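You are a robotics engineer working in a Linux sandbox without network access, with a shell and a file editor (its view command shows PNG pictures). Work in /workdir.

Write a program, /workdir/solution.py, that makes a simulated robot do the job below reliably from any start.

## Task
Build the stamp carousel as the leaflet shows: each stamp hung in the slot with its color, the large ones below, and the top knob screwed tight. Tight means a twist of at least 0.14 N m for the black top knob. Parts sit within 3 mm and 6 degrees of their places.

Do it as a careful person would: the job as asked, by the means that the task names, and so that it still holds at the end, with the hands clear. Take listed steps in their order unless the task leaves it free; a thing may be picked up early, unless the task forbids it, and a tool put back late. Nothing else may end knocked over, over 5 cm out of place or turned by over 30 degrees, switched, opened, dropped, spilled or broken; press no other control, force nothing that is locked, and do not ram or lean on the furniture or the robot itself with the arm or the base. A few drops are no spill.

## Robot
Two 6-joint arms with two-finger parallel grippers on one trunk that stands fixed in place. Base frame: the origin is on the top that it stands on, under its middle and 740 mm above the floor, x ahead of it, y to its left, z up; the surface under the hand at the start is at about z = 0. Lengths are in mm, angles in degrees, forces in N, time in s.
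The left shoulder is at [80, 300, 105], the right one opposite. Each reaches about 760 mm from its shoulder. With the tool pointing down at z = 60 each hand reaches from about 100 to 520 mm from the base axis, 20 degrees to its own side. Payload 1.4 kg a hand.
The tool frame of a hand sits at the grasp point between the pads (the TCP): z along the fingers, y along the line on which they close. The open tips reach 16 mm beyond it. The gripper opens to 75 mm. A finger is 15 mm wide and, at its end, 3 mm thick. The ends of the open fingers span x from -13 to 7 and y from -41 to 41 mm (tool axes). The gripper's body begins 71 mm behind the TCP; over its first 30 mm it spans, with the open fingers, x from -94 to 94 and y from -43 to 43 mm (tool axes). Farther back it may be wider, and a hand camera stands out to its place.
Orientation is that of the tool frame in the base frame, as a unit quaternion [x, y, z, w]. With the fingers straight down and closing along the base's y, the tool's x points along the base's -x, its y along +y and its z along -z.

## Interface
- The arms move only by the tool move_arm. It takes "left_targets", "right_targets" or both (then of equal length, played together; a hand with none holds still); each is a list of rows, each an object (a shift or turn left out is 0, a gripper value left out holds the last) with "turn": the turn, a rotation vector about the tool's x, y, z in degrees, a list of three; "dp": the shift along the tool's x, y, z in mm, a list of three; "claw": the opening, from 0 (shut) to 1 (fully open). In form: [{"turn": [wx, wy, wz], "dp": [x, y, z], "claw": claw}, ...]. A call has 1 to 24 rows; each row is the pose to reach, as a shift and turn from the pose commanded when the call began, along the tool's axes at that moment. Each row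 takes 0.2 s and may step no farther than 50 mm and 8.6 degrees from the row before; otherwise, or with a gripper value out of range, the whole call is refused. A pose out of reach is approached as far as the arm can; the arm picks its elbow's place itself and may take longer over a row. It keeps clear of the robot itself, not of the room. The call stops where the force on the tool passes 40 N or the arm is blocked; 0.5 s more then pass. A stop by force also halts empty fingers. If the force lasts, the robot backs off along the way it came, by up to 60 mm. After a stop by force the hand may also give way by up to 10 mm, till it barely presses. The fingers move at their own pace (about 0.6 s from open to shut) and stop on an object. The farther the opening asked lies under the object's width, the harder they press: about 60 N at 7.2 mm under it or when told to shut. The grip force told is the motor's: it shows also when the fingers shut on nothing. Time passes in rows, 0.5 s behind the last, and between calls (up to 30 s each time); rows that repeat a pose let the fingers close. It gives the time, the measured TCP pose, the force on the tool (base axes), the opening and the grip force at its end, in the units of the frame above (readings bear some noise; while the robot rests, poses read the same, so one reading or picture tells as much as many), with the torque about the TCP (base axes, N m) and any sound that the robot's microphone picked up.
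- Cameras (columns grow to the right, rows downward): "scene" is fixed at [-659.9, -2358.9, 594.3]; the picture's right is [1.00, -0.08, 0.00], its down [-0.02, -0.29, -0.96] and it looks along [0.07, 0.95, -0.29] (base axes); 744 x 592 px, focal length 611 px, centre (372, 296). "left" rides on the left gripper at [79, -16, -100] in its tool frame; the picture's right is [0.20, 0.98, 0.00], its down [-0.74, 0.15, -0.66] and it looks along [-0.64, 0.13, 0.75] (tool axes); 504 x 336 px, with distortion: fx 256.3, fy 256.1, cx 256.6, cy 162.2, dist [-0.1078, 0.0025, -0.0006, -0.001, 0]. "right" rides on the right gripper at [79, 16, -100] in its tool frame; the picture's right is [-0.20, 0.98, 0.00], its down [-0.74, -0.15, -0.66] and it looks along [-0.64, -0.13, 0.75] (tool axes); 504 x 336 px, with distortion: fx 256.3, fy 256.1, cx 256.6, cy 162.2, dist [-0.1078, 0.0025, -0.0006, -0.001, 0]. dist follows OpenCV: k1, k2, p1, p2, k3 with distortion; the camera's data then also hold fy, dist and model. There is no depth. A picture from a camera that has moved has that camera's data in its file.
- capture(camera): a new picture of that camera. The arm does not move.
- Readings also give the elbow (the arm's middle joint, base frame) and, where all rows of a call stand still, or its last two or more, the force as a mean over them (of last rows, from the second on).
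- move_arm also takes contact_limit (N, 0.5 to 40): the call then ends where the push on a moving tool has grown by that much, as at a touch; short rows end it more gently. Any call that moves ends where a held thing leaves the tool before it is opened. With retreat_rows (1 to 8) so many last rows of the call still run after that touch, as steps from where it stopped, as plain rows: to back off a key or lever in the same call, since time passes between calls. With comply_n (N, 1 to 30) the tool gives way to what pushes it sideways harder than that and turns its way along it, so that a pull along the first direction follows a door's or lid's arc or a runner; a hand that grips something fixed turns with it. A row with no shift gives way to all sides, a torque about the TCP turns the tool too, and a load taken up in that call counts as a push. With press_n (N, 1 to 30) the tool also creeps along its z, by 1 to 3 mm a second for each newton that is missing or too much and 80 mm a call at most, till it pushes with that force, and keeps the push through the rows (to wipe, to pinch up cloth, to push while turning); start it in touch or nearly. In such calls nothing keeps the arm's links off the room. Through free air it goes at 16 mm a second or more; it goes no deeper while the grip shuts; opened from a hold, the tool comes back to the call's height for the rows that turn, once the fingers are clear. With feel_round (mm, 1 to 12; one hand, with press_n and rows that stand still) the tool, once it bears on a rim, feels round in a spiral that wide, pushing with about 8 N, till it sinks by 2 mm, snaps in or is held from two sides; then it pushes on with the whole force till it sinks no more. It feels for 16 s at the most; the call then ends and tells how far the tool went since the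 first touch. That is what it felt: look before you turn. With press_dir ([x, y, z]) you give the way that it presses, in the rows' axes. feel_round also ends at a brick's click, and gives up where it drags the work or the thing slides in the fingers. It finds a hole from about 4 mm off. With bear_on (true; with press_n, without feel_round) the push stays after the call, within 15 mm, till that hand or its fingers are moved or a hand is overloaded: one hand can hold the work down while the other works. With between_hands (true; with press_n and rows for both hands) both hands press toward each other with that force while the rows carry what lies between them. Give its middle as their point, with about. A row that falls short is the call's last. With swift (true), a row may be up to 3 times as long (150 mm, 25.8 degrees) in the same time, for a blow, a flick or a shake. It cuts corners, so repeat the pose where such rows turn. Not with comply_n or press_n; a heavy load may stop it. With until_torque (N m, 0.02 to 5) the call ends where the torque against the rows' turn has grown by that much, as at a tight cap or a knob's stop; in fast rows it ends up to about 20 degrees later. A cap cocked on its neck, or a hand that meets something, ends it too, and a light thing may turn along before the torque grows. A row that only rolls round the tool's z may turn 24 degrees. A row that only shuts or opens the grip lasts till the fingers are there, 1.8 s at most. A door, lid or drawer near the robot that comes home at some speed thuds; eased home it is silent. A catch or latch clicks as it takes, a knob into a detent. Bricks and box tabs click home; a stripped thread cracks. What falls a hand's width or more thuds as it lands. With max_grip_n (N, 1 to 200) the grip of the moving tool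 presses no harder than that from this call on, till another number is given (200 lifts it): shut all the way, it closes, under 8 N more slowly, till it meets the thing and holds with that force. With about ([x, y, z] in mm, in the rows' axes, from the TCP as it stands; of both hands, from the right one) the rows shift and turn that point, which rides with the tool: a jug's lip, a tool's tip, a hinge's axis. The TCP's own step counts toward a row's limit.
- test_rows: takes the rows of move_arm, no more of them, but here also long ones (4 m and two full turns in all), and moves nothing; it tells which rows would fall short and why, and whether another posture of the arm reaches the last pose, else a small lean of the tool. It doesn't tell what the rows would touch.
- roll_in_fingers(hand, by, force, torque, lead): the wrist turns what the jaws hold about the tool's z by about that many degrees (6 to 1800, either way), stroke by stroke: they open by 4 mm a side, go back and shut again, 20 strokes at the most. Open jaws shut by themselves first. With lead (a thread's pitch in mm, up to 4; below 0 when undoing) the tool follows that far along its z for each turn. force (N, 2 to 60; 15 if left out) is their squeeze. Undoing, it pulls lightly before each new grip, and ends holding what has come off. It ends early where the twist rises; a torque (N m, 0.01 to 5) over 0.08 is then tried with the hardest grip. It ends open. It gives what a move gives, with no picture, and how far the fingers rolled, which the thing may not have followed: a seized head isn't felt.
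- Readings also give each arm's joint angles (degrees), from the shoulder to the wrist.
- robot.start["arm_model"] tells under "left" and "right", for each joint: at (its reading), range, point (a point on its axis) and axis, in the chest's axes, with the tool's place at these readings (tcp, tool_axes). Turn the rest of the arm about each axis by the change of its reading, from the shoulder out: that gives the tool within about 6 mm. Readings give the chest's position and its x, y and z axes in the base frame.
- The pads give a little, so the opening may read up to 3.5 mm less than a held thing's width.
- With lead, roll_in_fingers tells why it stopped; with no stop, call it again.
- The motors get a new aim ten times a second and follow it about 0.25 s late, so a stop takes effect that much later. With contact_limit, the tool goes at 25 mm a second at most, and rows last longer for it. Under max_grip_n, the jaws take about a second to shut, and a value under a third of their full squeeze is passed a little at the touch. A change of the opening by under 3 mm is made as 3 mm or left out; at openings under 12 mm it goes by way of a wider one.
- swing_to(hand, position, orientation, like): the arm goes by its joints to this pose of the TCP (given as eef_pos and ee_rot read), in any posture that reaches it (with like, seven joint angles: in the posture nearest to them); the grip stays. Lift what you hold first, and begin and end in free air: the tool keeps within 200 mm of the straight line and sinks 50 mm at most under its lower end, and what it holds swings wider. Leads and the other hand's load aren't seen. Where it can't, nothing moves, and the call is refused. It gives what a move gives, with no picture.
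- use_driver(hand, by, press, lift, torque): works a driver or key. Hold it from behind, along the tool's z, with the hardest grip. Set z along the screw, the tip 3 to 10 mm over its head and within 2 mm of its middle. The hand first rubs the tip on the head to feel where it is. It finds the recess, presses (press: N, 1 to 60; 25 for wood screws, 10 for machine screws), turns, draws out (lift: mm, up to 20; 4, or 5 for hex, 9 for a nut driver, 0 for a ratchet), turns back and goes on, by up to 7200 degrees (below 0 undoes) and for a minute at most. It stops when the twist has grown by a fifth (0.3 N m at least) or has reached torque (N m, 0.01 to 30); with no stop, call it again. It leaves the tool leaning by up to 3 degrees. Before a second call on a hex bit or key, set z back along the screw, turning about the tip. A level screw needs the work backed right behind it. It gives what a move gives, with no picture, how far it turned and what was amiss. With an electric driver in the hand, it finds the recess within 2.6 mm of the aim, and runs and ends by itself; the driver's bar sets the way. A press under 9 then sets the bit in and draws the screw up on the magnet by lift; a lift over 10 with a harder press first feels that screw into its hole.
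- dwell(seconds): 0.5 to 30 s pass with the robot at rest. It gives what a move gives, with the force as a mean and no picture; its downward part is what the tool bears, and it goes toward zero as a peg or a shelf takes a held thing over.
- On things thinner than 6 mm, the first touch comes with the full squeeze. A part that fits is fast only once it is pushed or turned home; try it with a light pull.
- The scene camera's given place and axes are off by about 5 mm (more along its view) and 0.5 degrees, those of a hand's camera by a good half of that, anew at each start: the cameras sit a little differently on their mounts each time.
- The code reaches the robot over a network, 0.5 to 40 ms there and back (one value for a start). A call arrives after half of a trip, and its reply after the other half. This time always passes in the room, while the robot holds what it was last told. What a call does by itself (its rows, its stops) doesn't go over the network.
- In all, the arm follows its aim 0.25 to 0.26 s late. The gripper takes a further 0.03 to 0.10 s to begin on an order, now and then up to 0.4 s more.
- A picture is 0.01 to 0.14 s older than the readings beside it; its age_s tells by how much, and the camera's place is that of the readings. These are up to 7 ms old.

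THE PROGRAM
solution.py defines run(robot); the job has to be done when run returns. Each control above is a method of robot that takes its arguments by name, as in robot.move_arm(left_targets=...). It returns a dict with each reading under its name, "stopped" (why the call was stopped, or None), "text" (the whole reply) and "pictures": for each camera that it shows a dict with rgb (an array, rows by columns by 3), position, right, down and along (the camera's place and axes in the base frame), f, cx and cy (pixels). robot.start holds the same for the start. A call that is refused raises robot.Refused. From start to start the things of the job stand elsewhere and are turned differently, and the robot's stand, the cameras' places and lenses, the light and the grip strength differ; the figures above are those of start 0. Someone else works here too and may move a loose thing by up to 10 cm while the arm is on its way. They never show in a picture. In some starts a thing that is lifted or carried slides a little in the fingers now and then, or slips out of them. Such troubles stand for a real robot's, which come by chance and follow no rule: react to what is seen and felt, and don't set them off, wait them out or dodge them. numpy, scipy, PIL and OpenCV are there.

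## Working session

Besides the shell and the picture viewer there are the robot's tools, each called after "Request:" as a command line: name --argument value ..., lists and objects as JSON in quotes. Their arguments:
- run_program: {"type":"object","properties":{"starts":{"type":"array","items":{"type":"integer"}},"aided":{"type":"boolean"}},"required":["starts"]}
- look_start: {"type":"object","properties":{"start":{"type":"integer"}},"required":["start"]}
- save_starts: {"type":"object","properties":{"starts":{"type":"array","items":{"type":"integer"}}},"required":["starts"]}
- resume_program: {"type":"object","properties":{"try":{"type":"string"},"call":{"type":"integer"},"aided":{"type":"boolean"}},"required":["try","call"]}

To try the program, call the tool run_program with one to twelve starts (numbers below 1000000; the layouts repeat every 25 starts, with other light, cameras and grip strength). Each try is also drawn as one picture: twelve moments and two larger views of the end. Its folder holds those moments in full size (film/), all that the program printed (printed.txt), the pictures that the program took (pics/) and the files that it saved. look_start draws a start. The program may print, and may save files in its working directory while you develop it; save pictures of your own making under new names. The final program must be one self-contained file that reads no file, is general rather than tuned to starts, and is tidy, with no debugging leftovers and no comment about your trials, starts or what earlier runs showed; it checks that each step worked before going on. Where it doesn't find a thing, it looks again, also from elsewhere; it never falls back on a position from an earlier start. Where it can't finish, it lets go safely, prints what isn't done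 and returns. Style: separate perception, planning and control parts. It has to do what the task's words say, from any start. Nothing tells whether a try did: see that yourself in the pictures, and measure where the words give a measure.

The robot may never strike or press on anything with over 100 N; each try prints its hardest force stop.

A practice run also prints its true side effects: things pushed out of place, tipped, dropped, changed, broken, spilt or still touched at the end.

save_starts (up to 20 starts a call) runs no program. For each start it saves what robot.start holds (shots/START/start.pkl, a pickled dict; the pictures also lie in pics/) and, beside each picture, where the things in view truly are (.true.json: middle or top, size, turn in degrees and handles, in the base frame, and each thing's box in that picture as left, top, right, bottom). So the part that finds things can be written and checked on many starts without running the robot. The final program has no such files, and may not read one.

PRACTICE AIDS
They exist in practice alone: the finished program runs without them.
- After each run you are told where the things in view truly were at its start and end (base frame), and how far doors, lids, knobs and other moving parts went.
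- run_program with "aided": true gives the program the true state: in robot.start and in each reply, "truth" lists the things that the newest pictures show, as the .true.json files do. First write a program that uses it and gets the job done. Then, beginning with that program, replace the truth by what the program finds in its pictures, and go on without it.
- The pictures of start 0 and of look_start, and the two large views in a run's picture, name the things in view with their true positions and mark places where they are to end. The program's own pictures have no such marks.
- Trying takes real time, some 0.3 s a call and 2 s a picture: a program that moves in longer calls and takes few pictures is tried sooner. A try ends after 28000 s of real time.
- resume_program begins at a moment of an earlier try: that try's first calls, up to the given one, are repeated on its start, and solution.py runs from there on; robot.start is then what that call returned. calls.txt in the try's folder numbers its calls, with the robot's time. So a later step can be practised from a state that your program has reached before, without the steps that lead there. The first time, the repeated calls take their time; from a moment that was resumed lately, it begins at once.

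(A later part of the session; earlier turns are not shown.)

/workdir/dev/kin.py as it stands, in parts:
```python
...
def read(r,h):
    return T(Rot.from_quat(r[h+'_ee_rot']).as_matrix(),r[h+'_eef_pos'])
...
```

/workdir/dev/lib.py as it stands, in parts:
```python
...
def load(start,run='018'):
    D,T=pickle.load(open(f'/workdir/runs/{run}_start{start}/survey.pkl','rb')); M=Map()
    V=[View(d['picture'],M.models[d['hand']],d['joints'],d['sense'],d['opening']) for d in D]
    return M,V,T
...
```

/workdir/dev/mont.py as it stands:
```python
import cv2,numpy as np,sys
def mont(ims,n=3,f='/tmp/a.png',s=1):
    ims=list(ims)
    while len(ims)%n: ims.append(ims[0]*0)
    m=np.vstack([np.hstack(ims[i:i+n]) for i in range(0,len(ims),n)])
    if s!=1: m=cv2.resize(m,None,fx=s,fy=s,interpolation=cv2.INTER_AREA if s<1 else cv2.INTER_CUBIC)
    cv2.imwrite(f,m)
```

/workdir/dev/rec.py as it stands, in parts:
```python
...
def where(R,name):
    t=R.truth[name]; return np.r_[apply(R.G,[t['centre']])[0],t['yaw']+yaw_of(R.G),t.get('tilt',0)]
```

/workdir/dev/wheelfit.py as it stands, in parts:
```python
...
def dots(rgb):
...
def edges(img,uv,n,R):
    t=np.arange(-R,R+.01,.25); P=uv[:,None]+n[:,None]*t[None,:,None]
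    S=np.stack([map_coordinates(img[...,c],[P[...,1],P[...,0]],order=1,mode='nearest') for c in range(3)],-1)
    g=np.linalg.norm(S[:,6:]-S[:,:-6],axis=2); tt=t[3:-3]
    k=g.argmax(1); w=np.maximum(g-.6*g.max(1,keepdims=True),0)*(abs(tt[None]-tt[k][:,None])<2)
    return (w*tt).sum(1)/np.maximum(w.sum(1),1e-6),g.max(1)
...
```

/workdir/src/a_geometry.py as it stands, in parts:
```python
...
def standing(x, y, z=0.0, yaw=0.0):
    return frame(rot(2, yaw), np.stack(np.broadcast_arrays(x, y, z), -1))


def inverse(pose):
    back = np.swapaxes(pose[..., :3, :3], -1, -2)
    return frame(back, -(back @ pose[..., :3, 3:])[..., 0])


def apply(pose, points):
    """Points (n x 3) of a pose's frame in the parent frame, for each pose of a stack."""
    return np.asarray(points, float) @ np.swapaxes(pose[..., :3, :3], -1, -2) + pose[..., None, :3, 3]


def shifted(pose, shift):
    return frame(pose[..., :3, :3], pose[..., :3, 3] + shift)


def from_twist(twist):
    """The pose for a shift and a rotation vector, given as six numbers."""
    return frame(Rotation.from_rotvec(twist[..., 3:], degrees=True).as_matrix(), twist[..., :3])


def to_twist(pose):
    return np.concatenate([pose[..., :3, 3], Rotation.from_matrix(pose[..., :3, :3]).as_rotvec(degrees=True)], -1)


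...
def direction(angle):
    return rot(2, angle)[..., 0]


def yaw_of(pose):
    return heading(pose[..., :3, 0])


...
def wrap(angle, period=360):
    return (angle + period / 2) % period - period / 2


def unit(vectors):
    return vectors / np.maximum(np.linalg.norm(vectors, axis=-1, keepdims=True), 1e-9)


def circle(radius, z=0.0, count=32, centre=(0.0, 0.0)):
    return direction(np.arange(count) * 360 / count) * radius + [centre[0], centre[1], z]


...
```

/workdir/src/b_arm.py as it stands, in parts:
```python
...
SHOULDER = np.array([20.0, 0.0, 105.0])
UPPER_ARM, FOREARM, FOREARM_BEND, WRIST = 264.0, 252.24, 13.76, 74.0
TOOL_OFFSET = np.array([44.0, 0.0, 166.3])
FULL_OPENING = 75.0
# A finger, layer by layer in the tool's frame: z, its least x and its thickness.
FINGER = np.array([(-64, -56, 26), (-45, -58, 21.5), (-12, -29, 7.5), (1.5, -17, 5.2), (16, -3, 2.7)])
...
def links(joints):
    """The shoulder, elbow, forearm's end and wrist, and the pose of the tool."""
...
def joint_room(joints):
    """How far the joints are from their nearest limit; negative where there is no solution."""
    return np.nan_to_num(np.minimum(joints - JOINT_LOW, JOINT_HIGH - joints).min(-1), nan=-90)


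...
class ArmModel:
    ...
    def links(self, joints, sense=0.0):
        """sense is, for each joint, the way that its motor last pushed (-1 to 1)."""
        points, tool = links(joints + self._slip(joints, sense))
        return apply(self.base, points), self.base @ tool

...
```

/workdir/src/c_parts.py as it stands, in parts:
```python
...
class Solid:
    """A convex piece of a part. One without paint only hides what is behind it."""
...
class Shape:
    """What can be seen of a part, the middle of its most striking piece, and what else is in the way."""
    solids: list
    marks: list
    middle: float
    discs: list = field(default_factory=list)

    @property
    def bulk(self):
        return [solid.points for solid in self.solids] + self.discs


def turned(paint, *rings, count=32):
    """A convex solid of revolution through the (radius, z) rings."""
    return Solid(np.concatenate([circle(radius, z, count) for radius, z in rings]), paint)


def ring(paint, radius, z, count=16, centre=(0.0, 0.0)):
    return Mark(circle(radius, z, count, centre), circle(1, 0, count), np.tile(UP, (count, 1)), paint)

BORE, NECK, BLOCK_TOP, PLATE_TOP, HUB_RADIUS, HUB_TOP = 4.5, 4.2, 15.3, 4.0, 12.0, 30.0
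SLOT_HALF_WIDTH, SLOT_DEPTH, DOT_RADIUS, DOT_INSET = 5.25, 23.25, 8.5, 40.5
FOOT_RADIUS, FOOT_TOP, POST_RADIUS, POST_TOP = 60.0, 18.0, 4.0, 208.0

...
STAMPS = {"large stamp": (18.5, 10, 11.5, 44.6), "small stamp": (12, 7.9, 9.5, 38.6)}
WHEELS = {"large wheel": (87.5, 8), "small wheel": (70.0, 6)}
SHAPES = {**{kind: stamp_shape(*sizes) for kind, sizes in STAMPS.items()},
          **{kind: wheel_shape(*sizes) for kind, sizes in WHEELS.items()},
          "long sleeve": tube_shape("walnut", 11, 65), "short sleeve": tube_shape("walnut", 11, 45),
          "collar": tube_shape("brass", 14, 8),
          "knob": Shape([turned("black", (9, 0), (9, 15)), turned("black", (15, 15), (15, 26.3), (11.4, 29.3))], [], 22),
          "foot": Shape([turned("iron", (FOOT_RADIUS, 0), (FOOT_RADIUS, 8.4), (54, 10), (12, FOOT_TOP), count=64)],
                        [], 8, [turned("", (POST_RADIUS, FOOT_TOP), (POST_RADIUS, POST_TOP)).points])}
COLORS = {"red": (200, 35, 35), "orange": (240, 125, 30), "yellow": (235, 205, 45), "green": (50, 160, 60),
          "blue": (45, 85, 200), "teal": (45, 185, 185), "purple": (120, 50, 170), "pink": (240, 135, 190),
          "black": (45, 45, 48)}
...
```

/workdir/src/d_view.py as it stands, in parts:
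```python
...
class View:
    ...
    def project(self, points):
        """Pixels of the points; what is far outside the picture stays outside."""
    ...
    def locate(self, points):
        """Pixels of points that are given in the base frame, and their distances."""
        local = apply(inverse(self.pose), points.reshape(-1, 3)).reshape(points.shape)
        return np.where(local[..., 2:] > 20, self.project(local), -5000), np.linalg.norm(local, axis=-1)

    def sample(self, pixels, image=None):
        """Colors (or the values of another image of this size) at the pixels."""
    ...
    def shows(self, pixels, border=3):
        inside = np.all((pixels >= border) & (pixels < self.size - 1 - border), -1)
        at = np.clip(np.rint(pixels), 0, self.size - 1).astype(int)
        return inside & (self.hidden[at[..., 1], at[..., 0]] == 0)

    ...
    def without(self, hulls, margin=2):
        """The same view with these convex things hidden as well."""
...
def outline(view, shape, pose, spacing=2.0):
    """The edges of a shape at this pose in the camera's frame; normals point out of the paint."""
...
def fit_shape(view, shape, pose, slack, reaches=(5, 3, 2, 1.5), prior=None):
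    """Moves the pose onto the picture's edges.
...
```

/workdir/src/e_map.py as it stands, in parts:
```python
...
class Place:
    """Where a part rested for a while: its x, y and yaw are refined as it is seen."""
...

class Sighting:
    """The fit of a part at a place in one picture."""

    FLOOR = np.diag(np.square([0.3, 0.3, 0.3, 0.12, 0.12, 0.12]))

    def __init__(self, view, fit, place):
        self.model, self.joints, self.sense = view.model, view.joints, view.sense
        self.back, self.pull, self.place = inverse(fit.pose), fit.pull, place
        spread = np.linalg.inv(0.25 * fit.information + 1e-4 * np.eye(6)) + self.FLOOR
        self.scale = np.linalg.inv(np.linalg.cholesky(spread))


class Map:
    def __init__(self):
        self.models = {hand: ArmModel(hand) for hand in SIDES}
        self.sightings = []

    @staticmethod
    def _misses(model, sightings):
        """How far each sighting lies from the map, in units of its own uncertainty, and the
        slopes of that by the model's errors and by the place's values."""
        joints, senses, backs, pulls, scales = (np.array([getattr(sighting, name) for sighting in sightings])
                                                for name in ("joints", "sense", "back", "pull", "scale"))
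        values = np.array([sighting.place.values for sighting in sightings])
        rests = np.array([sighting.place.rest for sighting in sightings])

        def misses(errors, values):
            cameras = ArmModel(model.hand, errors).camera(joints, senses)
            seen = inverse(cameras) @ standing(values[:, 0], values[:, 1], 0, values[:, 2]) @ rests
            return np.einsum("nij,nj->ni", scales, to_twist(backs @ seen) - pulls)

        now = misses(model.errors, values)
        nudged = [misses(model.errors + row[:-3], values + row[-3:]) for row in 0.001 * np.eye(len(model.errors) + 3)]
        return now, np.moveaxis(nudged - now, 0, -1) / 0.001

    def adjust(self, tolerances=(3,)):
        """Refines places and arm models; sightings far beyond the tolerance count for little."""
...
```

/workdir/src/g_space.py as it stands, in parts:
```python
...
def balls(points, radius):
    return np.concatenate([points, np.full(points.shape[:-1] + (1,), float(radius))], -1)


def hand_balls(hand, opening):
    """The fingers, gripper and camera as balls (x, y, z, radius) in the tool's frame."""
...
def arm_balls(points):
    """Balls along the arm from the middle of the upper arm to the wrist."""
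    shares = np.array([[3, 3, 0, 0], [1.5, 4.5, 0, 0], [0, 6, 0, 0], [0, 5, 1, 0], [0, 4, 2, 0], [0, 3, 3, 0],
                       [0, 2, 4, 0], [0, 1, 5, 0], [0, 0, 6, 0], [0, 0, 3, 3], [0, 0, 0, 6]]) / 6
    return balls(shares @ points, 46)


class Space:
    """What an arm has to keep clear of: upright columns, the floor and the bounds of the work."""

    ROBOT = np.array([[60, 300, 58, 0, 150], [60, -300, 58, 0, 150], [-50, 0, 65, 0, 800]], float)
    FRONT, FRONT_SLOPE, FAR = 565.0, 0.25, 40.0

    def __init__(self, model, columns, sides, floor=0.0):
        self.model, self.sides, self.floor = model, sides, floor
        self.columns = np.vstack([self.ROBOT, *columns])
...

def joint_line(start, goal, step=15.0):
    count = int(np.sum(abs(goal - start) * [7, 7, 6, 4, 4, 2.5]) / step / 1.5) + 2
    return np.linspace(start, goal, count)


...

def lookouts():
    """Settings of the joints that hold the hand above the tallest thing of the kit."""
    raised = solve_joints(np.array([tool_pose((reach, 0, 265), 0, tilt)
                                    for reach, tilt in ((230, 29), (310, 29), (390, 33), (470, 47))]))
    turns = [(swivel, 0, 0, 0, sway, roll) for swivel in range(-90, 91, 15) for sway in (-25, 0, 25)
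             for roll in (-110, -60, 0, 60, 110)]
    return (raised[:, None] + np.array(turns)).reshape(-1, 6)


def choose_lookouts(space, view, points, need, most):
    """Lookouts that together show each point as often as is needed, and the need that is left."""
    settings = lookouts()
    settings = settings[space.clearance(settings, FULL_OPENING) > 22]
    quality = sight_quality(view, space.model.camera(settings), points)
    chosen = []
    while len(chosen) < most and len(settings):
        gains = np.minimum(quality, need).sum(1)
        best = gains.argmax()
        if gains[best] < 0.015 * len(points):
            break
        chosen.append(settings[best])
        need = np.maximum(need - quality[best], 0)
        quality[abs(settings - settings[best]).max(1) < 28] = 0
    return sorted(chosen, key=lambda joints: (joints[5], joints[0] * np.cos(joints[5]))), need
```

View /tmp/a.png

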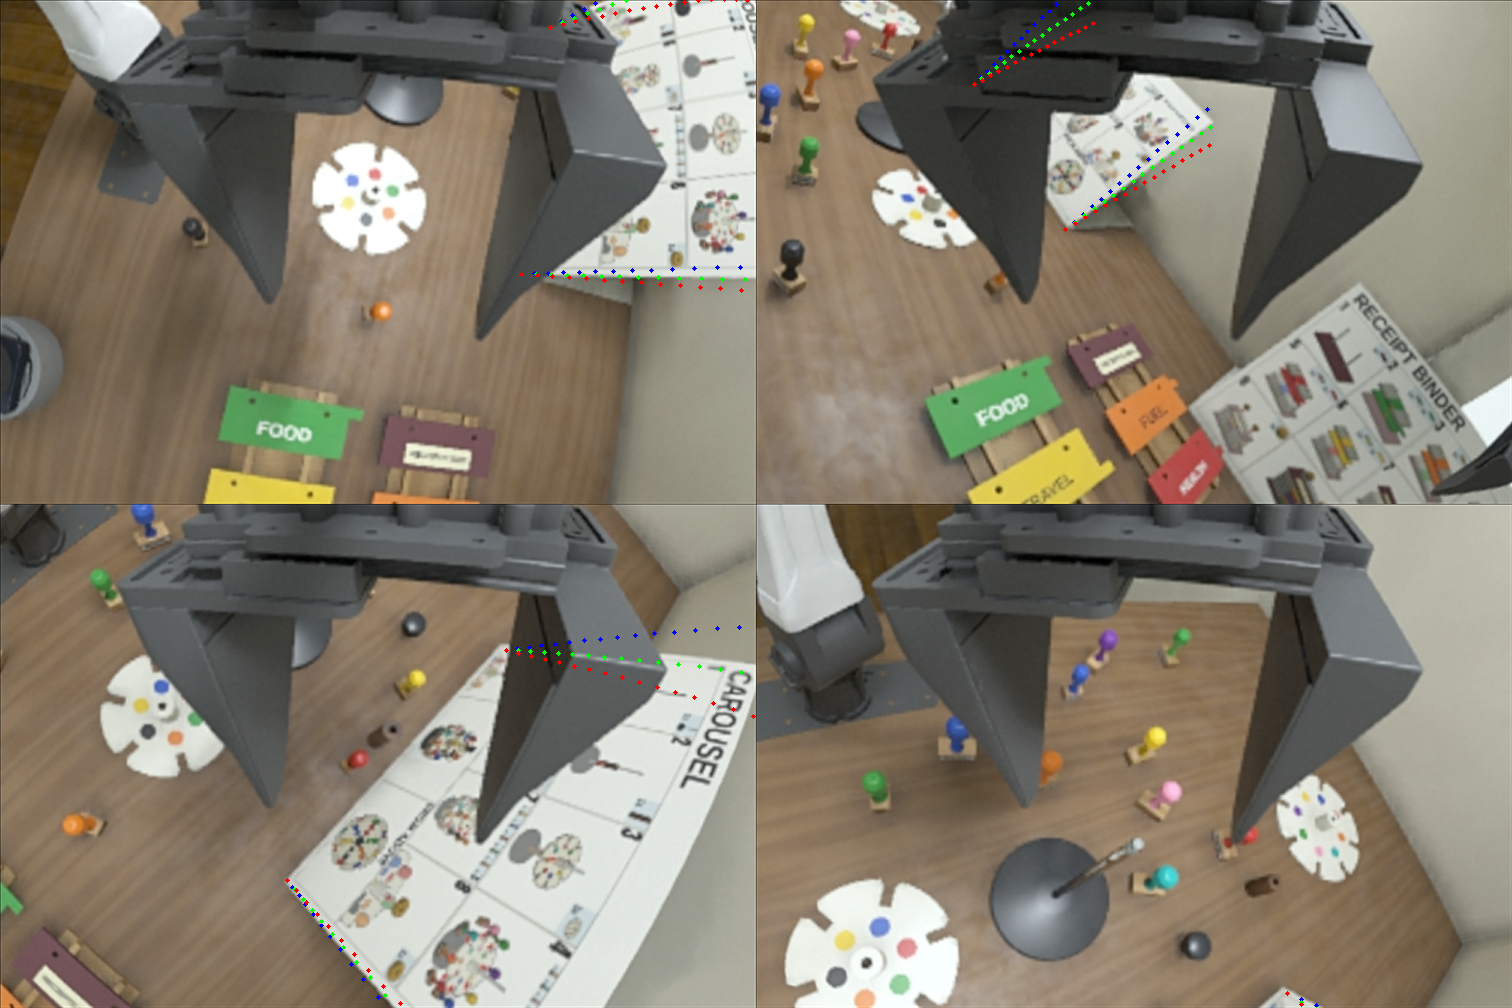

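```bash
cd /workdir/dev; cat > t23.py <<'EOF'
from lib import *
O=pickle.load(open('/workdir/runs/019_start6/tests.pkl','rb')); q=np.array([o[0] for o in O]); ok=np.array(['every row' in o[1] for o in O]); last=np.array(['no clear posture' in o[1] for o in O])
print(ok.sum(),last.sum(),len(q)); keep=ok|last; q,ok=q[keep],ok[keep]
pts,T=links(q); B=hand_balls('right',34); H=apply(T,B[:,:3]); r=B[:,3]
def seg(a,b):
    d=(b-a)[:,None]; t=np.clip(np.sum((H-a[:,None])*d,-1)/np.sum(d*d,-1),0,1); return (np.linalg.norm(H-a[:,None]-t[...,None]*d,axis=-1)-r).min(1)
z=np.zeros((len(q),3)); du=seg(pts[:,0],pts[:,1]); best=[]
for top in (40,60,80,105):
    db=seg(z,z+[0,0,top])
    for ru in range(20,90,4):
        for rb in range(20,90,4):
            p=(du>ru)&(db>rb); best.append(((p&~ok).sum()*2+(~p&ok).sum(),(p&~ok).sum(),(~p&ok).sum(),top,ru,rb))
print([tuple(map(int,b)) for b in sorted(best)[:12]])
print(np.sort(du[ok])[:12],np.sort(du[~ok])[-12:],np.sort(db[ok])[:12])
EOF
python t23.py
```

```text
62 122 185
[(13, 1, 11, 105, 20, 60), (16, 1, 14, 105, 24, 60), (17, 1, 15, 105, 28, 60), (20, 0, 20, 105, 20, 64), (22, 0, 22, 105, 24, 64), (22, 1, 20, 105, 32, 60), (23, 0, 23, 105, 20, 68), (23, 0, 23, 105, 28, 64), (24, 0, 24, 105, 24, 68), (25, 0, 25, 105, 28, 68), (26, 0, 26, 105, 32, 64), (27, 1, 25, 60, 20, 80)]
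[21.76 22.83 23.26 24.63 27.28 28.61 29.32 29.64 30.2  31.23 32.83 33.18] [38.83 38.83 39.38 40.04 40.04 40.97 41.39 41.39 42.84 44.45 44.99 47.87] [54.87 54.96 55.   56.94 57.69 57.83 57.83 57.98 58.69 58.69 59.31 61.32]
```

```bash
cd /workdir; df -h . | tail -1; python - <<'EOF'
p='/workdir/src/c_parts.py'; s=open(p).read()
s=s.replace('''SLOT_HALF_WIDTH, SLOT_DEPTH, DOT_RADIUS, DOT_INSET = 5.25, 23.25, 8.5, 40.5''','''SLOT_HALF_WIDTH, SLOT_DEPTH, SEAT_INSET, DOT_RADIUS, DOT_INSET = 5.25, 23.25, 18.5, 8.5, 40.5''')
s=s.replace('''POST_TOP = 60.0, 18.0, 4.0, 208.0''','''POST_TOP, PITCH = 60.0, 18.0, 4.0, 208.0, 1.25''')
i=s.index('COLORS = {')
s=s[:i]+'''COLORS = {"red": (178, 50, 43), "orange": (211, 110, 36), "yellow": (211, 175, 41), "green": (67, 139, 65),
          "blue": (56, 84, 182), "teal": (50, 165, 160), "purple": (112, 66, 158), "pink": (229, 146, 177),
          "black": (40, 40, 40)}
LARGE_COLORS = ("red", "orange", "yellow", "green", "blue", "teal", "purple", "pink")
SMALL_COLORS = ("red", "orange", "yellow", "green", "blue", "black")
PALETTES = {"large stamp": LARGE_COLORS, "large wheel": LARGE_COLORS,
            "small stamp": SMALL_COLORS, "small wheel": SMALL_COLORS}
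COUNTS = {kind: len(PALETTES[kind]) if kind in STAMPS else 1 for kind in SHAPES}
# The leaflet: what goes on the post, in order, at which height, and which stamps a wheel carries.
SEATS = {"long sleeve": 18.0, "large wheel": 83.0, "short sleeve": 113.0, "small wheel": 158.0,
         "collar": 188.0, "knob": 196.0}
CARRIES = {"large wheel": "large stamp", "small wheel": "small stamp"}


def slot_pose(wheel, angle, out=0.0, up=0.0):
    """A stamp in the frame of a wheel of this kind: in the slot at that angle, its label outward."""
    radius, head_bottom = WHEELS[wheel][0], STAMPS[CARRIES[wheel]][3]
    return standing(0, 0, 0, angle) @ standing(radius - SEAT_INSET + out, 0, PLATE_TOP - head_bottom + up, 90)


def hung_shape(wheel):
    """A stamp in its slot, with the plate that hides some of it."""
    stamp = SHAPES[CARRIES[wheel]]
    plate = Solid(apply(inverse(slot_pose(wheel, 0)), SHAPES[wheel].discs[0]), "")
    return Shape(stamp.solids + [plate], [], stamp.middle)
'''
s=s.replace('''    @property
    def bulk(self):
        return [solid.points for solid in self.solids] + self.discs
''','''    @property
    def bulk(self):
        return [solid.points for solid in self.solids] + self.discs

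    @property
    def points(self):
        return np.concatenate(self.bulk)

    @property
    def radius(self):
        return np.linalg.norm(self.points[:, :2], axis=1).max()
''')
open(p,'w').write(s)
p='/workdir/src/e_map.py'; s=open(p).read()
s=s.replace('''class Sighting:''','''class Attached:
    """Where a part is that rides on something else with a pose: a hand, the post or a wheel."""

    def __init__(self, base, offset):
        self.base, self.offset = base, offset

    @property
    def pose(self):
        return self.base.pose @ self.offset


class Sighting:''')
s=s.replace("self.back, self.pull, self.place = inverse(fit.pose), fit.pull, place","self.back, self.pull, self.place, self.rest = inverse(fit.pose), fit.pull, place, place.rest")
s=s.replace('''        joints, senses, backs, pulls, scales = (np.array([getattr(sighting, name) for sighting in sightings])
                                                for name in ("joints", "sense", "back", "pull", "scale"))
        values = np.array([sighting.place.values for sighting in sightings])
        rests = np.array([sighting.place.rest for sighting in sightings])
''','''        joints, senses, backs, pulls, scales, rests, values = map(np.array, zip(*[
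            (one.joints, one.sense, one.back, one.pull, one.scale, one.rest, one.place.values) for one in sightings]))
''')
s=s.replace('''    @staticmethod
    def _misses''','''    def knows(self, model):
        """Whether this arm's camera has seen enough to tell how the arm truly stands."""
        return len({tuple(sighting.joints) for sighting in self.sightings if sighting.model is model}) >= 3

    @staticmethod
    def _misses''')
open(p,'w').write(s)
EOF
cat > src/f_find.py <<'EOF'


# ======================================================================================
# Perception: searching pictures for parts and reading their colors
# ======================================================================================

def table_grid(x, y, step):
    """Points (rows x columns x 3) on the table between these bounds."""
    return np.stack(np.meshgrid(np.arange(*x, step), np.arange(*y, step), [0.0], indexing="ij"), -1)[:, :, 0]


def peaks(grid, merit, apart, least):
    """The grid's points where the merit is the highest within so many steps, best first."""
    merit = merit.astype(np.float32)
    top = (merit >= cv2.dilate(merit, np.ones((2 * apart + 1,) * 2))) & (merit > least)
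    return grid[top][np.argsort(-merit[top])]


def disc_sums(values, weights, radius):
    """Over a disc around each cell: the weighted sum, the weights' sum and the area."""
    disc = cv2.getStructuringElement(cv2.MORPH_ELLIPSE, (2 * int(radius) + 1,) * 2).astype(np.float32)
    return np.array([cv2.filter2D(np.float32(cells), -1, disc, borderType=cv2.BORDER_CONSTANT)
                     for cells in (values * weights, weights)] + [np.full(values.shape, disc.sum())])


def find_wheel(view, kind, grid):
    """The best fit of a wheel anywhere on the table, even if the camera's place is known badly."""
    radius, slots = WHEELS[kind]
    cells = radius / (grid[1, 0, 0] - grid[0, 0, 0])
    pixels, distance = view.locate(grid)
    shade, shown = np.log(view.sample(pixels)[..., 2] + 10), view.shows(pixels) & (distance < 750)
    disc = disc_sums(shade, shown, cells)
    rim = disc_sums(shade, shown, 1.25 * cells) - disc
    contrast = disc[0] / np.maximum(disc[1], 1) - rim[0] / np.maximum(rim[1], 1)
    angles, fits = np.arange(0, 360, 2.5), []
    for spot in peaks(grid, contrast * (disc[1] > 0.55 * disc[2]) * (rim[1] > 0.4 * rim[2]), int(cells), 0.22)[:2]:
        pixels = view.locate(spot + direction(angles) * [[[radius - DOT_INSET]], [[radius - 12]]])[0]
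        shade, shown = view.sample(pixels).min(-1), view.shows(pixels)
        wave = np.sum(shown * (np.median(shade) - shade) * np.exp(1j * slots * angles * RAD))
        pose = inverse(view.pose) @ standing(*spot, np.angle(wave, deg=True) / slots)
        fits.append(fit_shape(view, SHAPES[kind], pose, (15, 15, 25, 4, 4, 6), (9, 7, 5, 3, 2, 1.5)))
    return max((fit for fit in fits if fit.support > 0.8 and fit.samples > 120), key=lambda fit: fit.support,
               default=None)


def blob_spots(views, grid, height, radius):
    """Places over which the pictures show a patch unlike what lies this far around it, best first."""
    total, weight = np.zeros((2,) + grid.shape[:2])
    for view in views:
        pixels, distance = view.locate(grid + height * UP)
        near = view.shows(pixels, border=8) & (distance < 700)
        pixels, distance = pixels[near], distance[near]
        stretch = np.sqrt(1 + np.sum(((pixels - view.centre) / view.focal) ** 2, 1))
        around = pixels + circle(radius, count=8)[:, None, :2] * (view.focal[0] * stretch / distance)[:, None]
        soft = cv2.GaussianBlur(np.log(view.rgb + 10), (0, 0), 0.075 * radius)
        contrast = np.sort(np.linalg.norm(view.sample(around, soft) - view.sample(pixels, soft), axis=-1), 0)[2]
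        trust = np.minimum(1, (400 / distance) ** 2)
        total[near] += trust * contrast / (contrast + 0.4)
        weight[near] += trust
    return peaks(grid, cv2.GaussianBlur(total / (weight + 0.5), (0, 0), 0.06 * radius), int(radius / 4), 0.12)


def align(views, shape, poses, reach):
    """Of these poses, each shifted over the table by up to reach, the one that best meets edges."""
    shifts = box(*[np.linspace(-reach, reach, int(reach) + 1)] * 2, [0])
    total, weight = np.zeros((2, len(poses), len(shifts)))
    for view in views:
        back = inverse(view.pose)
        for number, pose in enumerate(poses):
            line = outline(view, shape, back @ pose, spacing=3)
            if len(line.points) > 10:
                middle = apply(back @ pose, line.points).mean(0)
                pixels = line.pixels + (view.project(middle + shifts @ back[:3, :3].T) - view.project(middle))[:, None]
                step = np.clip(500 / middle[2], 1.2, 3) * line.normals
                contrast = np.linalg.norm(view.sample(pixels + step) - view.sample(pixels - step), axis=-1)
                shown = view.shows(pixels)
                total[number] += np.sum(shown * contrast / (contrast + 25), 1)
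                weight[number] += shown.sum(1)
    number, best = np.unravel_index(np.argmax(total / (weight + 10)), total.shape)
    return shifted(poses[number], shifts[best])


def trial(views, kind, spot, rest=np.eye(4)):
    """How well (0 to 1) the pictures agree on a part of this kind near the spot, and its pose."""
    shape = SHAPES[kind]
    pose = align(views, shape, [standing(*spot) @ rest], 30 if kind == "foot" else 14)
    if kind in STAMPS:
        pose = align(views, shape, pose @ standing(0, 0, 0, np.arange(0, 180, 15)), 4)
    fits = [fit_shape(view, shape, inverse(view.pose) @ pose, (1.5, 1.5, 1, 0.3, 0.3, 5), (3, 2, 1.5))
            for view in views]
    weights = np.minimum([fit.samples for fit in fits], 70)
    return weights @ [fit.support for fit in fits] / (weights.sum() + 8), pose


def sight_quality(view, cameras, points, border=22):
    """How well (0 to 1) each camera pose shows each point, with the lens and mask of this view."""
    local = apply(inverse(cameras), points)
    distance = np.linalg.norm(local, axis=-1)
    steep = (cameras[:, None, 2, 3] - points[:, 2]) / distance
    shown = view.shows(view.project(local), border) & (local[..., 2] > 20)
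    return shown * np.minimum(1, (420 / distance) ** 2) * np.clip(steep / 0.6, 0, 1)


def patch_color(view, points, least=0.99):
    """The median color at points of the base frame; NaN if too few of them are shown."""
    pixels = view.locate(points)[0]
    shown = view.shows(pixels)
    return np.median(view.sample(pixels[shown]), 0) if shown.mean() >= least else np.full(3, np.nan)


def handle_color(view, kind, pose):
    radius, bottom = STAMPS[kind][2:]
    return patch_color(view, apply(pose, box(*[(-0.4 * radius, 0, 0.4 * radius)] * 2, (bottom + 5, bottom + 10))))


def dot_colors(view, kind, pose):
    """The colors of a wheel's dots, free of the cast that the white between them has."""
    radius, slots = WHEELS[kind]
    patch = circle(3.5, PLATE_TOP, 8, (radius - DOT_INSET, 0))
    colors = np.array([patch_color(view, apply(pose @ turn, patch))
                       for turn in standing(0, 0, 0, np.arange(2 * slots) * 180 / slots)])
    whites = colors[1::2][np.isfinite(colors[1::2, 0])]
    return colors[::2] * 220 / (np.median(whites, 0) if len(whites) else np.nan)


def color_distances(colors, names):
    """How unlike each color is to each named one, whatever the brightness; 0 where none was seen."""
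    both = np.vstack([colors, [COLORS[name] for name in names]])
    chroma = both - both.mean(1, keepdims=True)
    tints = chroma / (np.linalg.norm(chroma, axis=1) + 0.15 * both.max(1) + 3)[:, None]
    return np.nan_to_num(np.linalg.norm(tints[:len(colors), None] - tints[len(colors):], axis=2))


def median_color(colors):
    colors = np.reshape(colors, (-1, 3))
    colors = colors[np.isfinite(colors[:, 0])]
    return np.median(colors, 0) if len(colors) else np.full(3, np.nan)


def name_colors(colors, palette):
    """A different name of the palette for each color."""
    return [palette[index] for index in linear_sum_assignment(color_distances(colors, palette) ** 2)[1]]


def label_evidence(view, kind, pose):
    """Above 0 if the picture shows the white label on the block's -y side or bare wood on its +y side."""
    half_length, half_width = STAMPS[kind][:2]
    local = inverse(view.pose) @ pose
    eye = inverse(local)[:3, 3]
    size = abs(unit(eye)[1]) * unit(eye)[:2] @ unit(eye)[:2] ** 0 * 0 + abs(unit(eye)[1]) * 10 * view.focal[0] / np.linalg.norm(eye)
    view = view.without([apply(local, SHAPES[kind].solids[-1].points)], 0)
    face = box(np.linspace(-0.75, 0.75, 9) * half_length, [np.sign(eye[1]) * half_width], (6, 8.5, 11))
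    pixels = view.project(apply(local, face))
    shown = view.shows(pixels)
    if shown.mean() < 0.6:
        return 0.0
    red, _, blue = view.sample(pixels[shown]).mean(0) + 1
    return -np.sign(eye[1]) * np.clip(blue / red - 0.56, -0.15, 0.15) * np.clip(size - 1.2, 0, 8) ** 1.5
EOF
sed -i 's/size = abs(unit(eye)\[1\]) \* unit(eye)\[:2\] @ unit(eye)\[:2\] \*\* 0 \* 0 + abs/size = abs/' src/f_find.py
cat > src/f_scene.py <<'EOF'


# ======================================================================================
# Perception: what is known of the parts, kept up to date with every picture
# ======================================================================================

class Part:
    """A part of the kit. label is the evidence that a stamp's label is on its -y side."""

    def __init__(self, kind, place):
        self.kind, self.shape, self.place = kind, SHAPES[kind], place
        self.color, self.dots, self.label = None, None, 0.0
        self.fitted, self.lost = kind == "foot", False

    def __str__(self):
        return self.kind.replace(" ", f" {self.color} ") if self.color else self.kind

    @property
    def pose(self):
        return self.place.pose

    @property
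    def centre(self):
        return apply(self.pose, [self.shape.middle * UP])[0]

    @property
    def hulls(self):
        pose = self.pose
        return [apply(pose, points) for points in self.shape.bulk]

    @property
    def resting(self):
        return isinstance(self.place, Place) and not self.lost

    def note_label(self, evidence):
        """Adds evidence, and turns the stamp's frame round if the label is on the other side."""
        self.label += evidence
        if self.label < 0:
            self.label, half_turn = -self.label, standing(0, 0, 0, 180)
            if isinstance(self.place, Place):
                self.place.rest = self.place.rest @ half_turn
            else:
                self.place.offset = self.place.offset @ half_turn


class Scene:
    """The parts that were found. Its pose is that of the post, on which the carousel is built."""

    TABLE = (-30, 620)

    def __init__(self):
        self.map, self.parts = Map(), []

    def all_of(self, kind):
        return [part for part in self.parts if part.kind == kind]

    def one(self, kind):
        return next(iter(self.all_of(kind)), None)

    def missing(self):
        return [kind for kind, count in COUNTS.items() if len(self.all_of(kind)) < count]

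    @property
    def pose(self):
        return standing(*self.one("foot").pose[:2, 3])

    def unblocked(self, view, pose, middle, ignore=()):
        """The view without the parts that may hide one at this pose."""
        camera, hulls = view.pose, []
        reach = np.linalg.norm(pose[:2, 3] - camera[:2, 3])
        height = apply(pose, [middle * UP])[0, 2]
        for part in self.parts:
            if part not in ignore and not part.lost:
                nearer = np.linalg.norm(part.pose[:2, 3] - camera[:2, 3]) < reach - 5
                hulls += [hull for hull in part.hulls
                          if hull[:, 2].min() > height - 1.5 or (nearer and hull[:, 2].max() > pose[2, 3] + 6)]
        return view.without([apply(inverse(camera), hull) for hull in hulls])

    def view_of(self, view, part):
        return self.unblocked(view, part.pose, part.shape.middle, [part])

    @staticmethod
    def best_views(views, point, count):
        merits = np.array([sight_quality(view, view.pose[None], point[None], 12)[0, 0]
                           / np.linalg.norm(view.pose[:3, 3] - point) for view in views])
        return [views[index] for index in np.argsort(-merits)[:count] if merits[index] > 3e-4]

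    def sight(self, view, part, slack=3.0):
        """Fits a resting part near its place in one picture, and keeps a good fit for the map."""
        pose = inverse(view.pose) @ part.pose
        middle = apply(pose, [part.shape.middle * UP])[0]
        if not 30 < middle[2] < 700 or np.any(abs(view.project(middle) - view.centre) > 0.6 * view.size):
            return None
        view = self.view_of(view, part)
        wide = np.clip(slack * view.focal[0] / middle[2], 3, 10)
        fit = fit_shape(view, part.shape, pose, (slack, slack, 1.2, 0.6, 0.6, 5), (wide, 0.7 * wide, 3, 2, 1.5))
        if fit.samples < 25:
            return None
        if fit.support > 0.66:
            self.map.sightings.append(Sighting(view, fit, part.place))
            if part.kind in STAMPS:
                part.note_label(label_evidence(view, part.kind, view.pose @ fit.pose))
        return fit

    def find_wheels(self, views):
        """Wheels show their whole pose in one picture, so the arms are first calibrated on them."""
        grid = table_grid(self.TABLE, (-750, 1100), 5)
        for view, kind in itertools.product(views, WHEELS):
            fit = find_wheel(view, kind, grid)
            if fit:
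                if not self.one(kind):
                    self.parts.append(Part(kind, Place(view.pose @ fit.pose)))
                wheel = self.one(kind)
                turn = yaw_of(wheel.pose) - yaw_of(view.pose @ fit.pose)
                pose = fit.pose @ standing(0, 0, 0, turn - wrap(turn, 360 / WHEELS[kind][1]))
                fit = fit_shape(view, wheel.shape, pose, (15, 15, 25, 4, 4, 6), (2, 1.5))
                self.map.sightings.append(Sighting(view, fit, wheel.place))
        self.map.adjust((300, 100, 30, 10, 3, 3))

    def is_taken(self, point, ignore=None):
        return any(np.linalg.norm(point[:2] - part.pose[:2, 3]) < part.shape.radius + 6
                   for part in self.parts if part.resting and part is not ignore)

    def candidates(self, views, kind, grid, count, ignore=None):
        """Scores and poses of the likeliest places of such a part that no other part explains."""
        middle = SHAPES[kind].middle
        spots = blob_spots(views, grid, middle, 75 if kind == "foot" else 20)
        found = []
        for spot in itertools.islice((spot for spot in spots if not self.is_taken(spot, ignore)), count):
            best = [self.unblocked(view, standing(*spot), middle, [ignore])
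                    for view in self.best_views(views, spot + middle * UP, 3)]
            if best:
                found.append((*trial(best, kind, spot), kind))
        return found

    def discover(self, views, kinds, stretch, least):
        """Adds the parts of these kinds that are missing and can be found on this stretch of the table."""
        views = [view for view in views if self.map.knows(view.model)]
        grid = table_grid(self.TABLE, stretch, 3)
        count = 8 + sum(COUNTS[kind] - len(self.all_of(kind)) for kind in kinds)
        found = [one for kind in kinds if kind in self.missing() for one in self.candidates(views, kind, grid, count)]
        new = []
        for score, pose, kind in sorted(found, key=lambda one: -one[0]):
            if score > least and kind in self.missing() and not self.is_taken(pose[:3, 3]):
                new.append(Part(kind, Place(pose)))
                self.parts.append(new[-1])
        for view, part in itertools.product(views, new):
            self.sight(view, part, 4)
        self.map.adjust((10, 3))

    def read_colors(self, views):
        for kind in STAMPS:
            colors = [median_color([handle_color(self.view_of(view, stamp), kind, stamp.pose)
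                                    for view in self.best_views(views, stamp.centre, 5)]) for stamp in self.all_of(kind)]
            for stamp, name in zip(self.all_of(kind), name_colors(colors, PALETTES[kind])):
                stamp.color = name
        for kind in WHEELS:
            wheel = self.one(kind)
            colors = np.array([dot_colors(self.view_of(view, wheel), kind, wheel.pose)
                               for view in self.best_views(views, wheel.centre, 7)])
            wheel.dots = name_colors([median_color(dot) for dot in np.swapaxes(colors, 0, 1)], PALETTES[kind])

    def review(self, view, skip=None):
        """Checks the resting parts against a new picture, and follows those that were moved."""
        fits = {part: self.sight(view, part) for part in self.parts if part.resting and part is not skip}
        self.map.adjust()
        for part, fit in fits.items():
            if fit and fit.support < 0.42 and fit.samples > 40:
                self.refind([view], part, 125, 0.7)

    @staticmethod
    def by_dots(view, wheel, pose):
        """The wheel's pose, turned by whole slots so that the dots' colors are in their places."""
        slots = len(wheel.dots)
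        distances = color_distances(dot_colors(view, wheel.kind, pose), wheel.dots)
        shift = np.argmin([np.trace(np.roll(distances, -shift, 0)) + 0.3 * (shift > 0) for shift in range(slots)])
        return pose @ standing(0, 0, 0, shift * 360 / slots)

    def refind(self, views, part, reach, least):
        """Looks for a part up to reach from where it was; tells whether it was found."""
        x, y = part.pose[:2, 3]
        if part.kind in WHEELS:
            grid = table_grid((x - reach - 110, x + reach + 110), (y - reach - 110, y + reach + 110), 5)
            fits = [(view, find_wheel(view, part.kind, grid)) for view in views]
            found = [(fit.support, self.by_dots(view, part, view.pose @ fit.pose)) for view, fit in fits if fit]
        else:
            grid = table_grid((x - reach, x + reach), (y - reach, y + reach), 3)
            found = [one[:2] for one in self.candidates(views, part.kind, grid, int(reach / 20), part)]
        for score, pose in sorted(found, key=lambda one: -one[0]):
            if part.kind in STAMPS:
                color = median_color([handle_color(view, part.kind, pose) for view in views])
                score *= color_distances([color], [part.color])[0, 0] < 0.3
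                turn = wrap(yaw_of(pose) - yaw_of(part.pose))
                pose = pose @ standing(0, 0, 0, 180 * (abs(turn) > 90))
            if score > least:
                part.place, part.lost, part.label = Place(pose), False, 0.0
                for view in views:
                    self.sight(view, part)
                self.map.adjust()
                return True
        return False

    def measure(self, view, part):
        """The pose of a resting part as this picture shows it, if it is near its place."""
        fit = self.sight(view, part, 4)
        if fit and fit.support > 0.55:
            pose = view.pose @ fit.pose
            return min((pose, pose @ standing(0, 0, 0, 180)), key=lambda pose: gap(pose, part.pose)[1])
        return None

    def measure_held(self, view, part):
        """Corrects how the part sits in the fingers; tells whether the picture shows it there."""
        hold, mount = part.place.offset, view.model.mount
        starts = [from_twist(np.array([0, 0, 0, 0, pitch, 0.0])) @ shifted(hold, [0, 0, slide])
                  for pitch, slide in ((0, 0), (8, 0), (-8, 0), (0, 5), (16, 2), (-16, 2))]
        best = None
        for start in starts:
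            fit = fit_shape(view, part.shape, inverse(mount) @ start, (2, 2, 2, 3, 3, 4), (9, 6, 4, 3, 2, 1.5))
            if best is None or fit.support > best.support + 0.04:
                best = fit
            if best.support > 0.8:
                break
        if best.support < 0.45:
            return False
        part.place.offset = mount @ best.pose
        if part.kind in STAMPS:
            part.note_label(label_evidence(view, part.kind, view.pose @ best.pose))
        return True

    def measure_wheel(self, view, wheel):
        """Corrects the pose of a wheel on the post; tells whether the picture shows it there."""
        view, back = self.view_of(view, wheel), inverse(view.pose)
        level = self.pose @ standing(0, 0, SEATS[wheel.kind], yaw_of(wheel.pose))
        best = None
        for turn in (0, 7, -7, 14, -14, 21, -21, 28):
            fit = fit_shape(view, wheel.shape, back @ level @ standing(0, 0, 0, turn), (2.5, 2.5, 0.8, 2, 2, 6),
                            (8, 5, 3, 2, 1.5))
            if best is None or fit.support > best.support:
                best = fit
            if best.support > 0.72:
                break
        if best.support < 0.55 or best.samples < 50:
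            return False
        wheel.place.offset = inverse(self.pose) @ self.by_dots(view, wheel, view.pose @ best.pose)
        return True

    def measure_hung(self, view, stamp, wheel):
        """A stamp's twist from its seat in the slot, if the picture shows it there."""
        seat = slot_pose(wheel.kind, wheel.dots.index(stamp.color) * 360 / len(wheel.dots))
        view = self.unblocked(view, stamp.pose, stamp.shape.middle, [stamp, wheel])
        fit = fit_shape(view, hung_shape(wheel.kind), inverse(view.pose) @ wheel.pose @ seat, (1, 3, 0.4, 1, 1, 6),
                        (8, 5, 3, 2, 1.5))
        if fit.support < 0.5:
            return None
        stamp.place = Attached(wheel, inverse(wheel.pose) @ view.pose @ fit.pose)
        return to_twist(inverse(seat) @ stamp.place.offset)

    def measure_threaded(self, view, part):
        """The height at which a part sits on the post, if the picture shows it near its place."""
        fit = fit_shape(self.view_of(view, part), part.shape, inverse(view.pose) @ part.pose, (1, 1, 4, 1, 1, 3),
                        (8, 5, 3, 2, 1.5))
        return (view.pose @ fit.pose)[:3, 3] if fit.support > 0.55 else None
EOF
python - <<'EOF'
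p='/workdir/src/g_space.py'; s=open(p).read()
i=s.index('class Space:'); j=s.index('def joint_line')
s=s[:i]+'''def own_room(joints, spheres):
    """The room between the hand and its own arm's base and upper arm."""
    points, tools = links(joints)
    centres = apply(tools, spheres[:, :3])
    room = []
    for start, end, radius in ((np.zeros(3), SHOULDER * UP, 56), (points[:, None, 0], points[:, None, 1], 19)):
        share = np.clip(np.sum((centres - start) * (end - start), -1) / np.sum((end - start) ** 2, -1), 0, 1)
        room.append(np.linalg.norm(centres - start - share[..., None] * (end - start), axis=-1) - spheres[:, 3] - radius)
    return np.min(room, (0, 2))


@dataclass
class Bench:
    """The bounds of the work: its sides, and the leaflet that leans back from a line in front."""
    sides: tuple
    front: float = 540.0
    leaflet: tuple = (-np.inf, np.inf)

    def room(self, x, y, z):
        ahead = np.maximum(0.88 * (self.front + 0.5 * z - x), np.maximum(self.leaflet[0] - y, y - self.leaflet[1]))
        return np.minimum(np.minimum(y - self.sides[0], self.sides[1] - y), ahead)


class Space:
    """What an arm has to keep clear of: upright columns, the bench's bounds and a floor."""

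    FAR, TIP_GRACE = 30.0, 12.0

    def __init__(self, model, columns, bench, floor=0.0):
        self.model, self.bench, self.floor = model, bench, floor
        self.columns = np.array(columns, np.float32)

    def around(self, spheres):
        """The clearance, up to FAR, of each set of balls in a stack."""
        x, y, z, radius = np.moveaxis(spheres.astype(np.float32), -1, 0)
        free = np.minimum((self.bench.room(x, y, z) - radius).min(-1), self.FAR)
        low = np.stack([(axis - radius).min(-1) for axis in (x, y, z)], -1)[:, None] - self.FAR
        high = np.stack([(axis + radius).max(-1) for axis in (x, y, z)], -1)[:, None] + self.FAR
        cx, cy, size, bottom, top = self.columns.T
        close = np.all((low < np.c_[cx + size, cy + size, top]) & (high > np.c_[cx - size, cy - size, bottom]), -1)
        for index in np.flatnonzero(close.any(0)):
            near = close[:, index]
            beside = np.hypot(x[near] - cx[index], y[near] - cy[index]) - size[index]
            beyond = np.maximum(bottom[index] - z[near], z[near] - top[index])
            distance = np.hypot(np.maximum(beside, 0), np.maximum(beyond, 0))
            distance += np.minimum(np.maximum(beside, beyond), 0) - radius[near]
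            free[near] = np.minimum(free[near], distance.min(-1))
        return free

    def clearance(self, joints, opening, load=None):
        """For each setting of the joints, the room around the arm and the points that it carries.

        The fingertips may come down to the floor itself.
        """
        free = np.full(len(joints), -99.0)
        local = hand_balls(self.model.hand, opening)
        valid = np.flatnonzero(joint_room(joints) > 0.5)
        for some in np.split(valid, np.arange(500, len(valid), 500)) if len(valid) else ():
            points, tools = self.model.links(joints[some])
            hand = balls(apply(tools, local[:, :3]), local[:, 3])
            height = hand[..., 2] - local[:, 3] - self.floor
            height += np.where(height > 0, self.TIP_GRACE, 0) * (local[:, 2] > -10)
            rooms = [self.around(hand), self.around(arm_balls(points)), own_room(joints[some], local), height.min(-1)]
            if load is not None:
                carried = apply(tools, load)
                rooms += [self.around(balls(carried, 0)), carried[..., 2].min(-1) - self.floor]
            free[some] = np.min(rooms, 0)
        return free

    def costs(self, tools, opening):
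        """For each sequence of tool poses: how awkward it is, and infinity where it is not possible."""
        joints = self.model.joints(tools)
        room = joint_ease(joints).min(-1)
        free = np.zeros(room.shape)
        free[room > 3] = self.clearance(joints[room > 3].reshape(-1, 6), opening).reshape(-1, tools.shape[-3]).min(1)
        costs = 2 * np.clip(1 - room / 15, 0, 1) ** 2 + 4 * np.clip(1 - free / 14, 0, 1) ** 2
        return np.where(free > 3, costs + (abs(joints[..., 5]).max(-1) / 160) ** 2, np.inf)


def joint_ease(joints):
    """The joints' room to their limits, where a stretched elbow counts as a limit too."""
    return np.minimum(joint_room(joints), np.nan_to_num(0.6 * (joints[..., 2] - FOREARM_BEND - 5), nan=-90))


'''+s[j:]
s=s.replace("np.full(points.shape[:-1] + (1,), float(radius))], -1)","np.broadcast_to(radius, points.shape[:-1])[..., None]], -1)")
s=s.replace("def lookouts():","def high_lookouts():").replace("settings = lookouts()","settings = high_lookouts()").replace("space.clearance(settings, FULL_OPENING)","space.clearance(settings, SHUT)")
s=s.replace('''    return sorted(chosen, key=lambda joints: (joints[5], joints[0] * np.cos(joints[5]))), need
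''','''    return sorted(chosen, key=lambda joints: (joints[5], joints[0])), need
''')
open(p,'w').write(s)
p='/workdir/src/b_arm.py'; s=open(p).read()
s=s.replace("FULL_OPENING = 75.0\n","FULL_OPENING, SHUT = 75.0, 3.0\n")
open(p,'w').write(s)
EOF
```

```text
/dev/vda        252G  2.1G   80G   3% /
```

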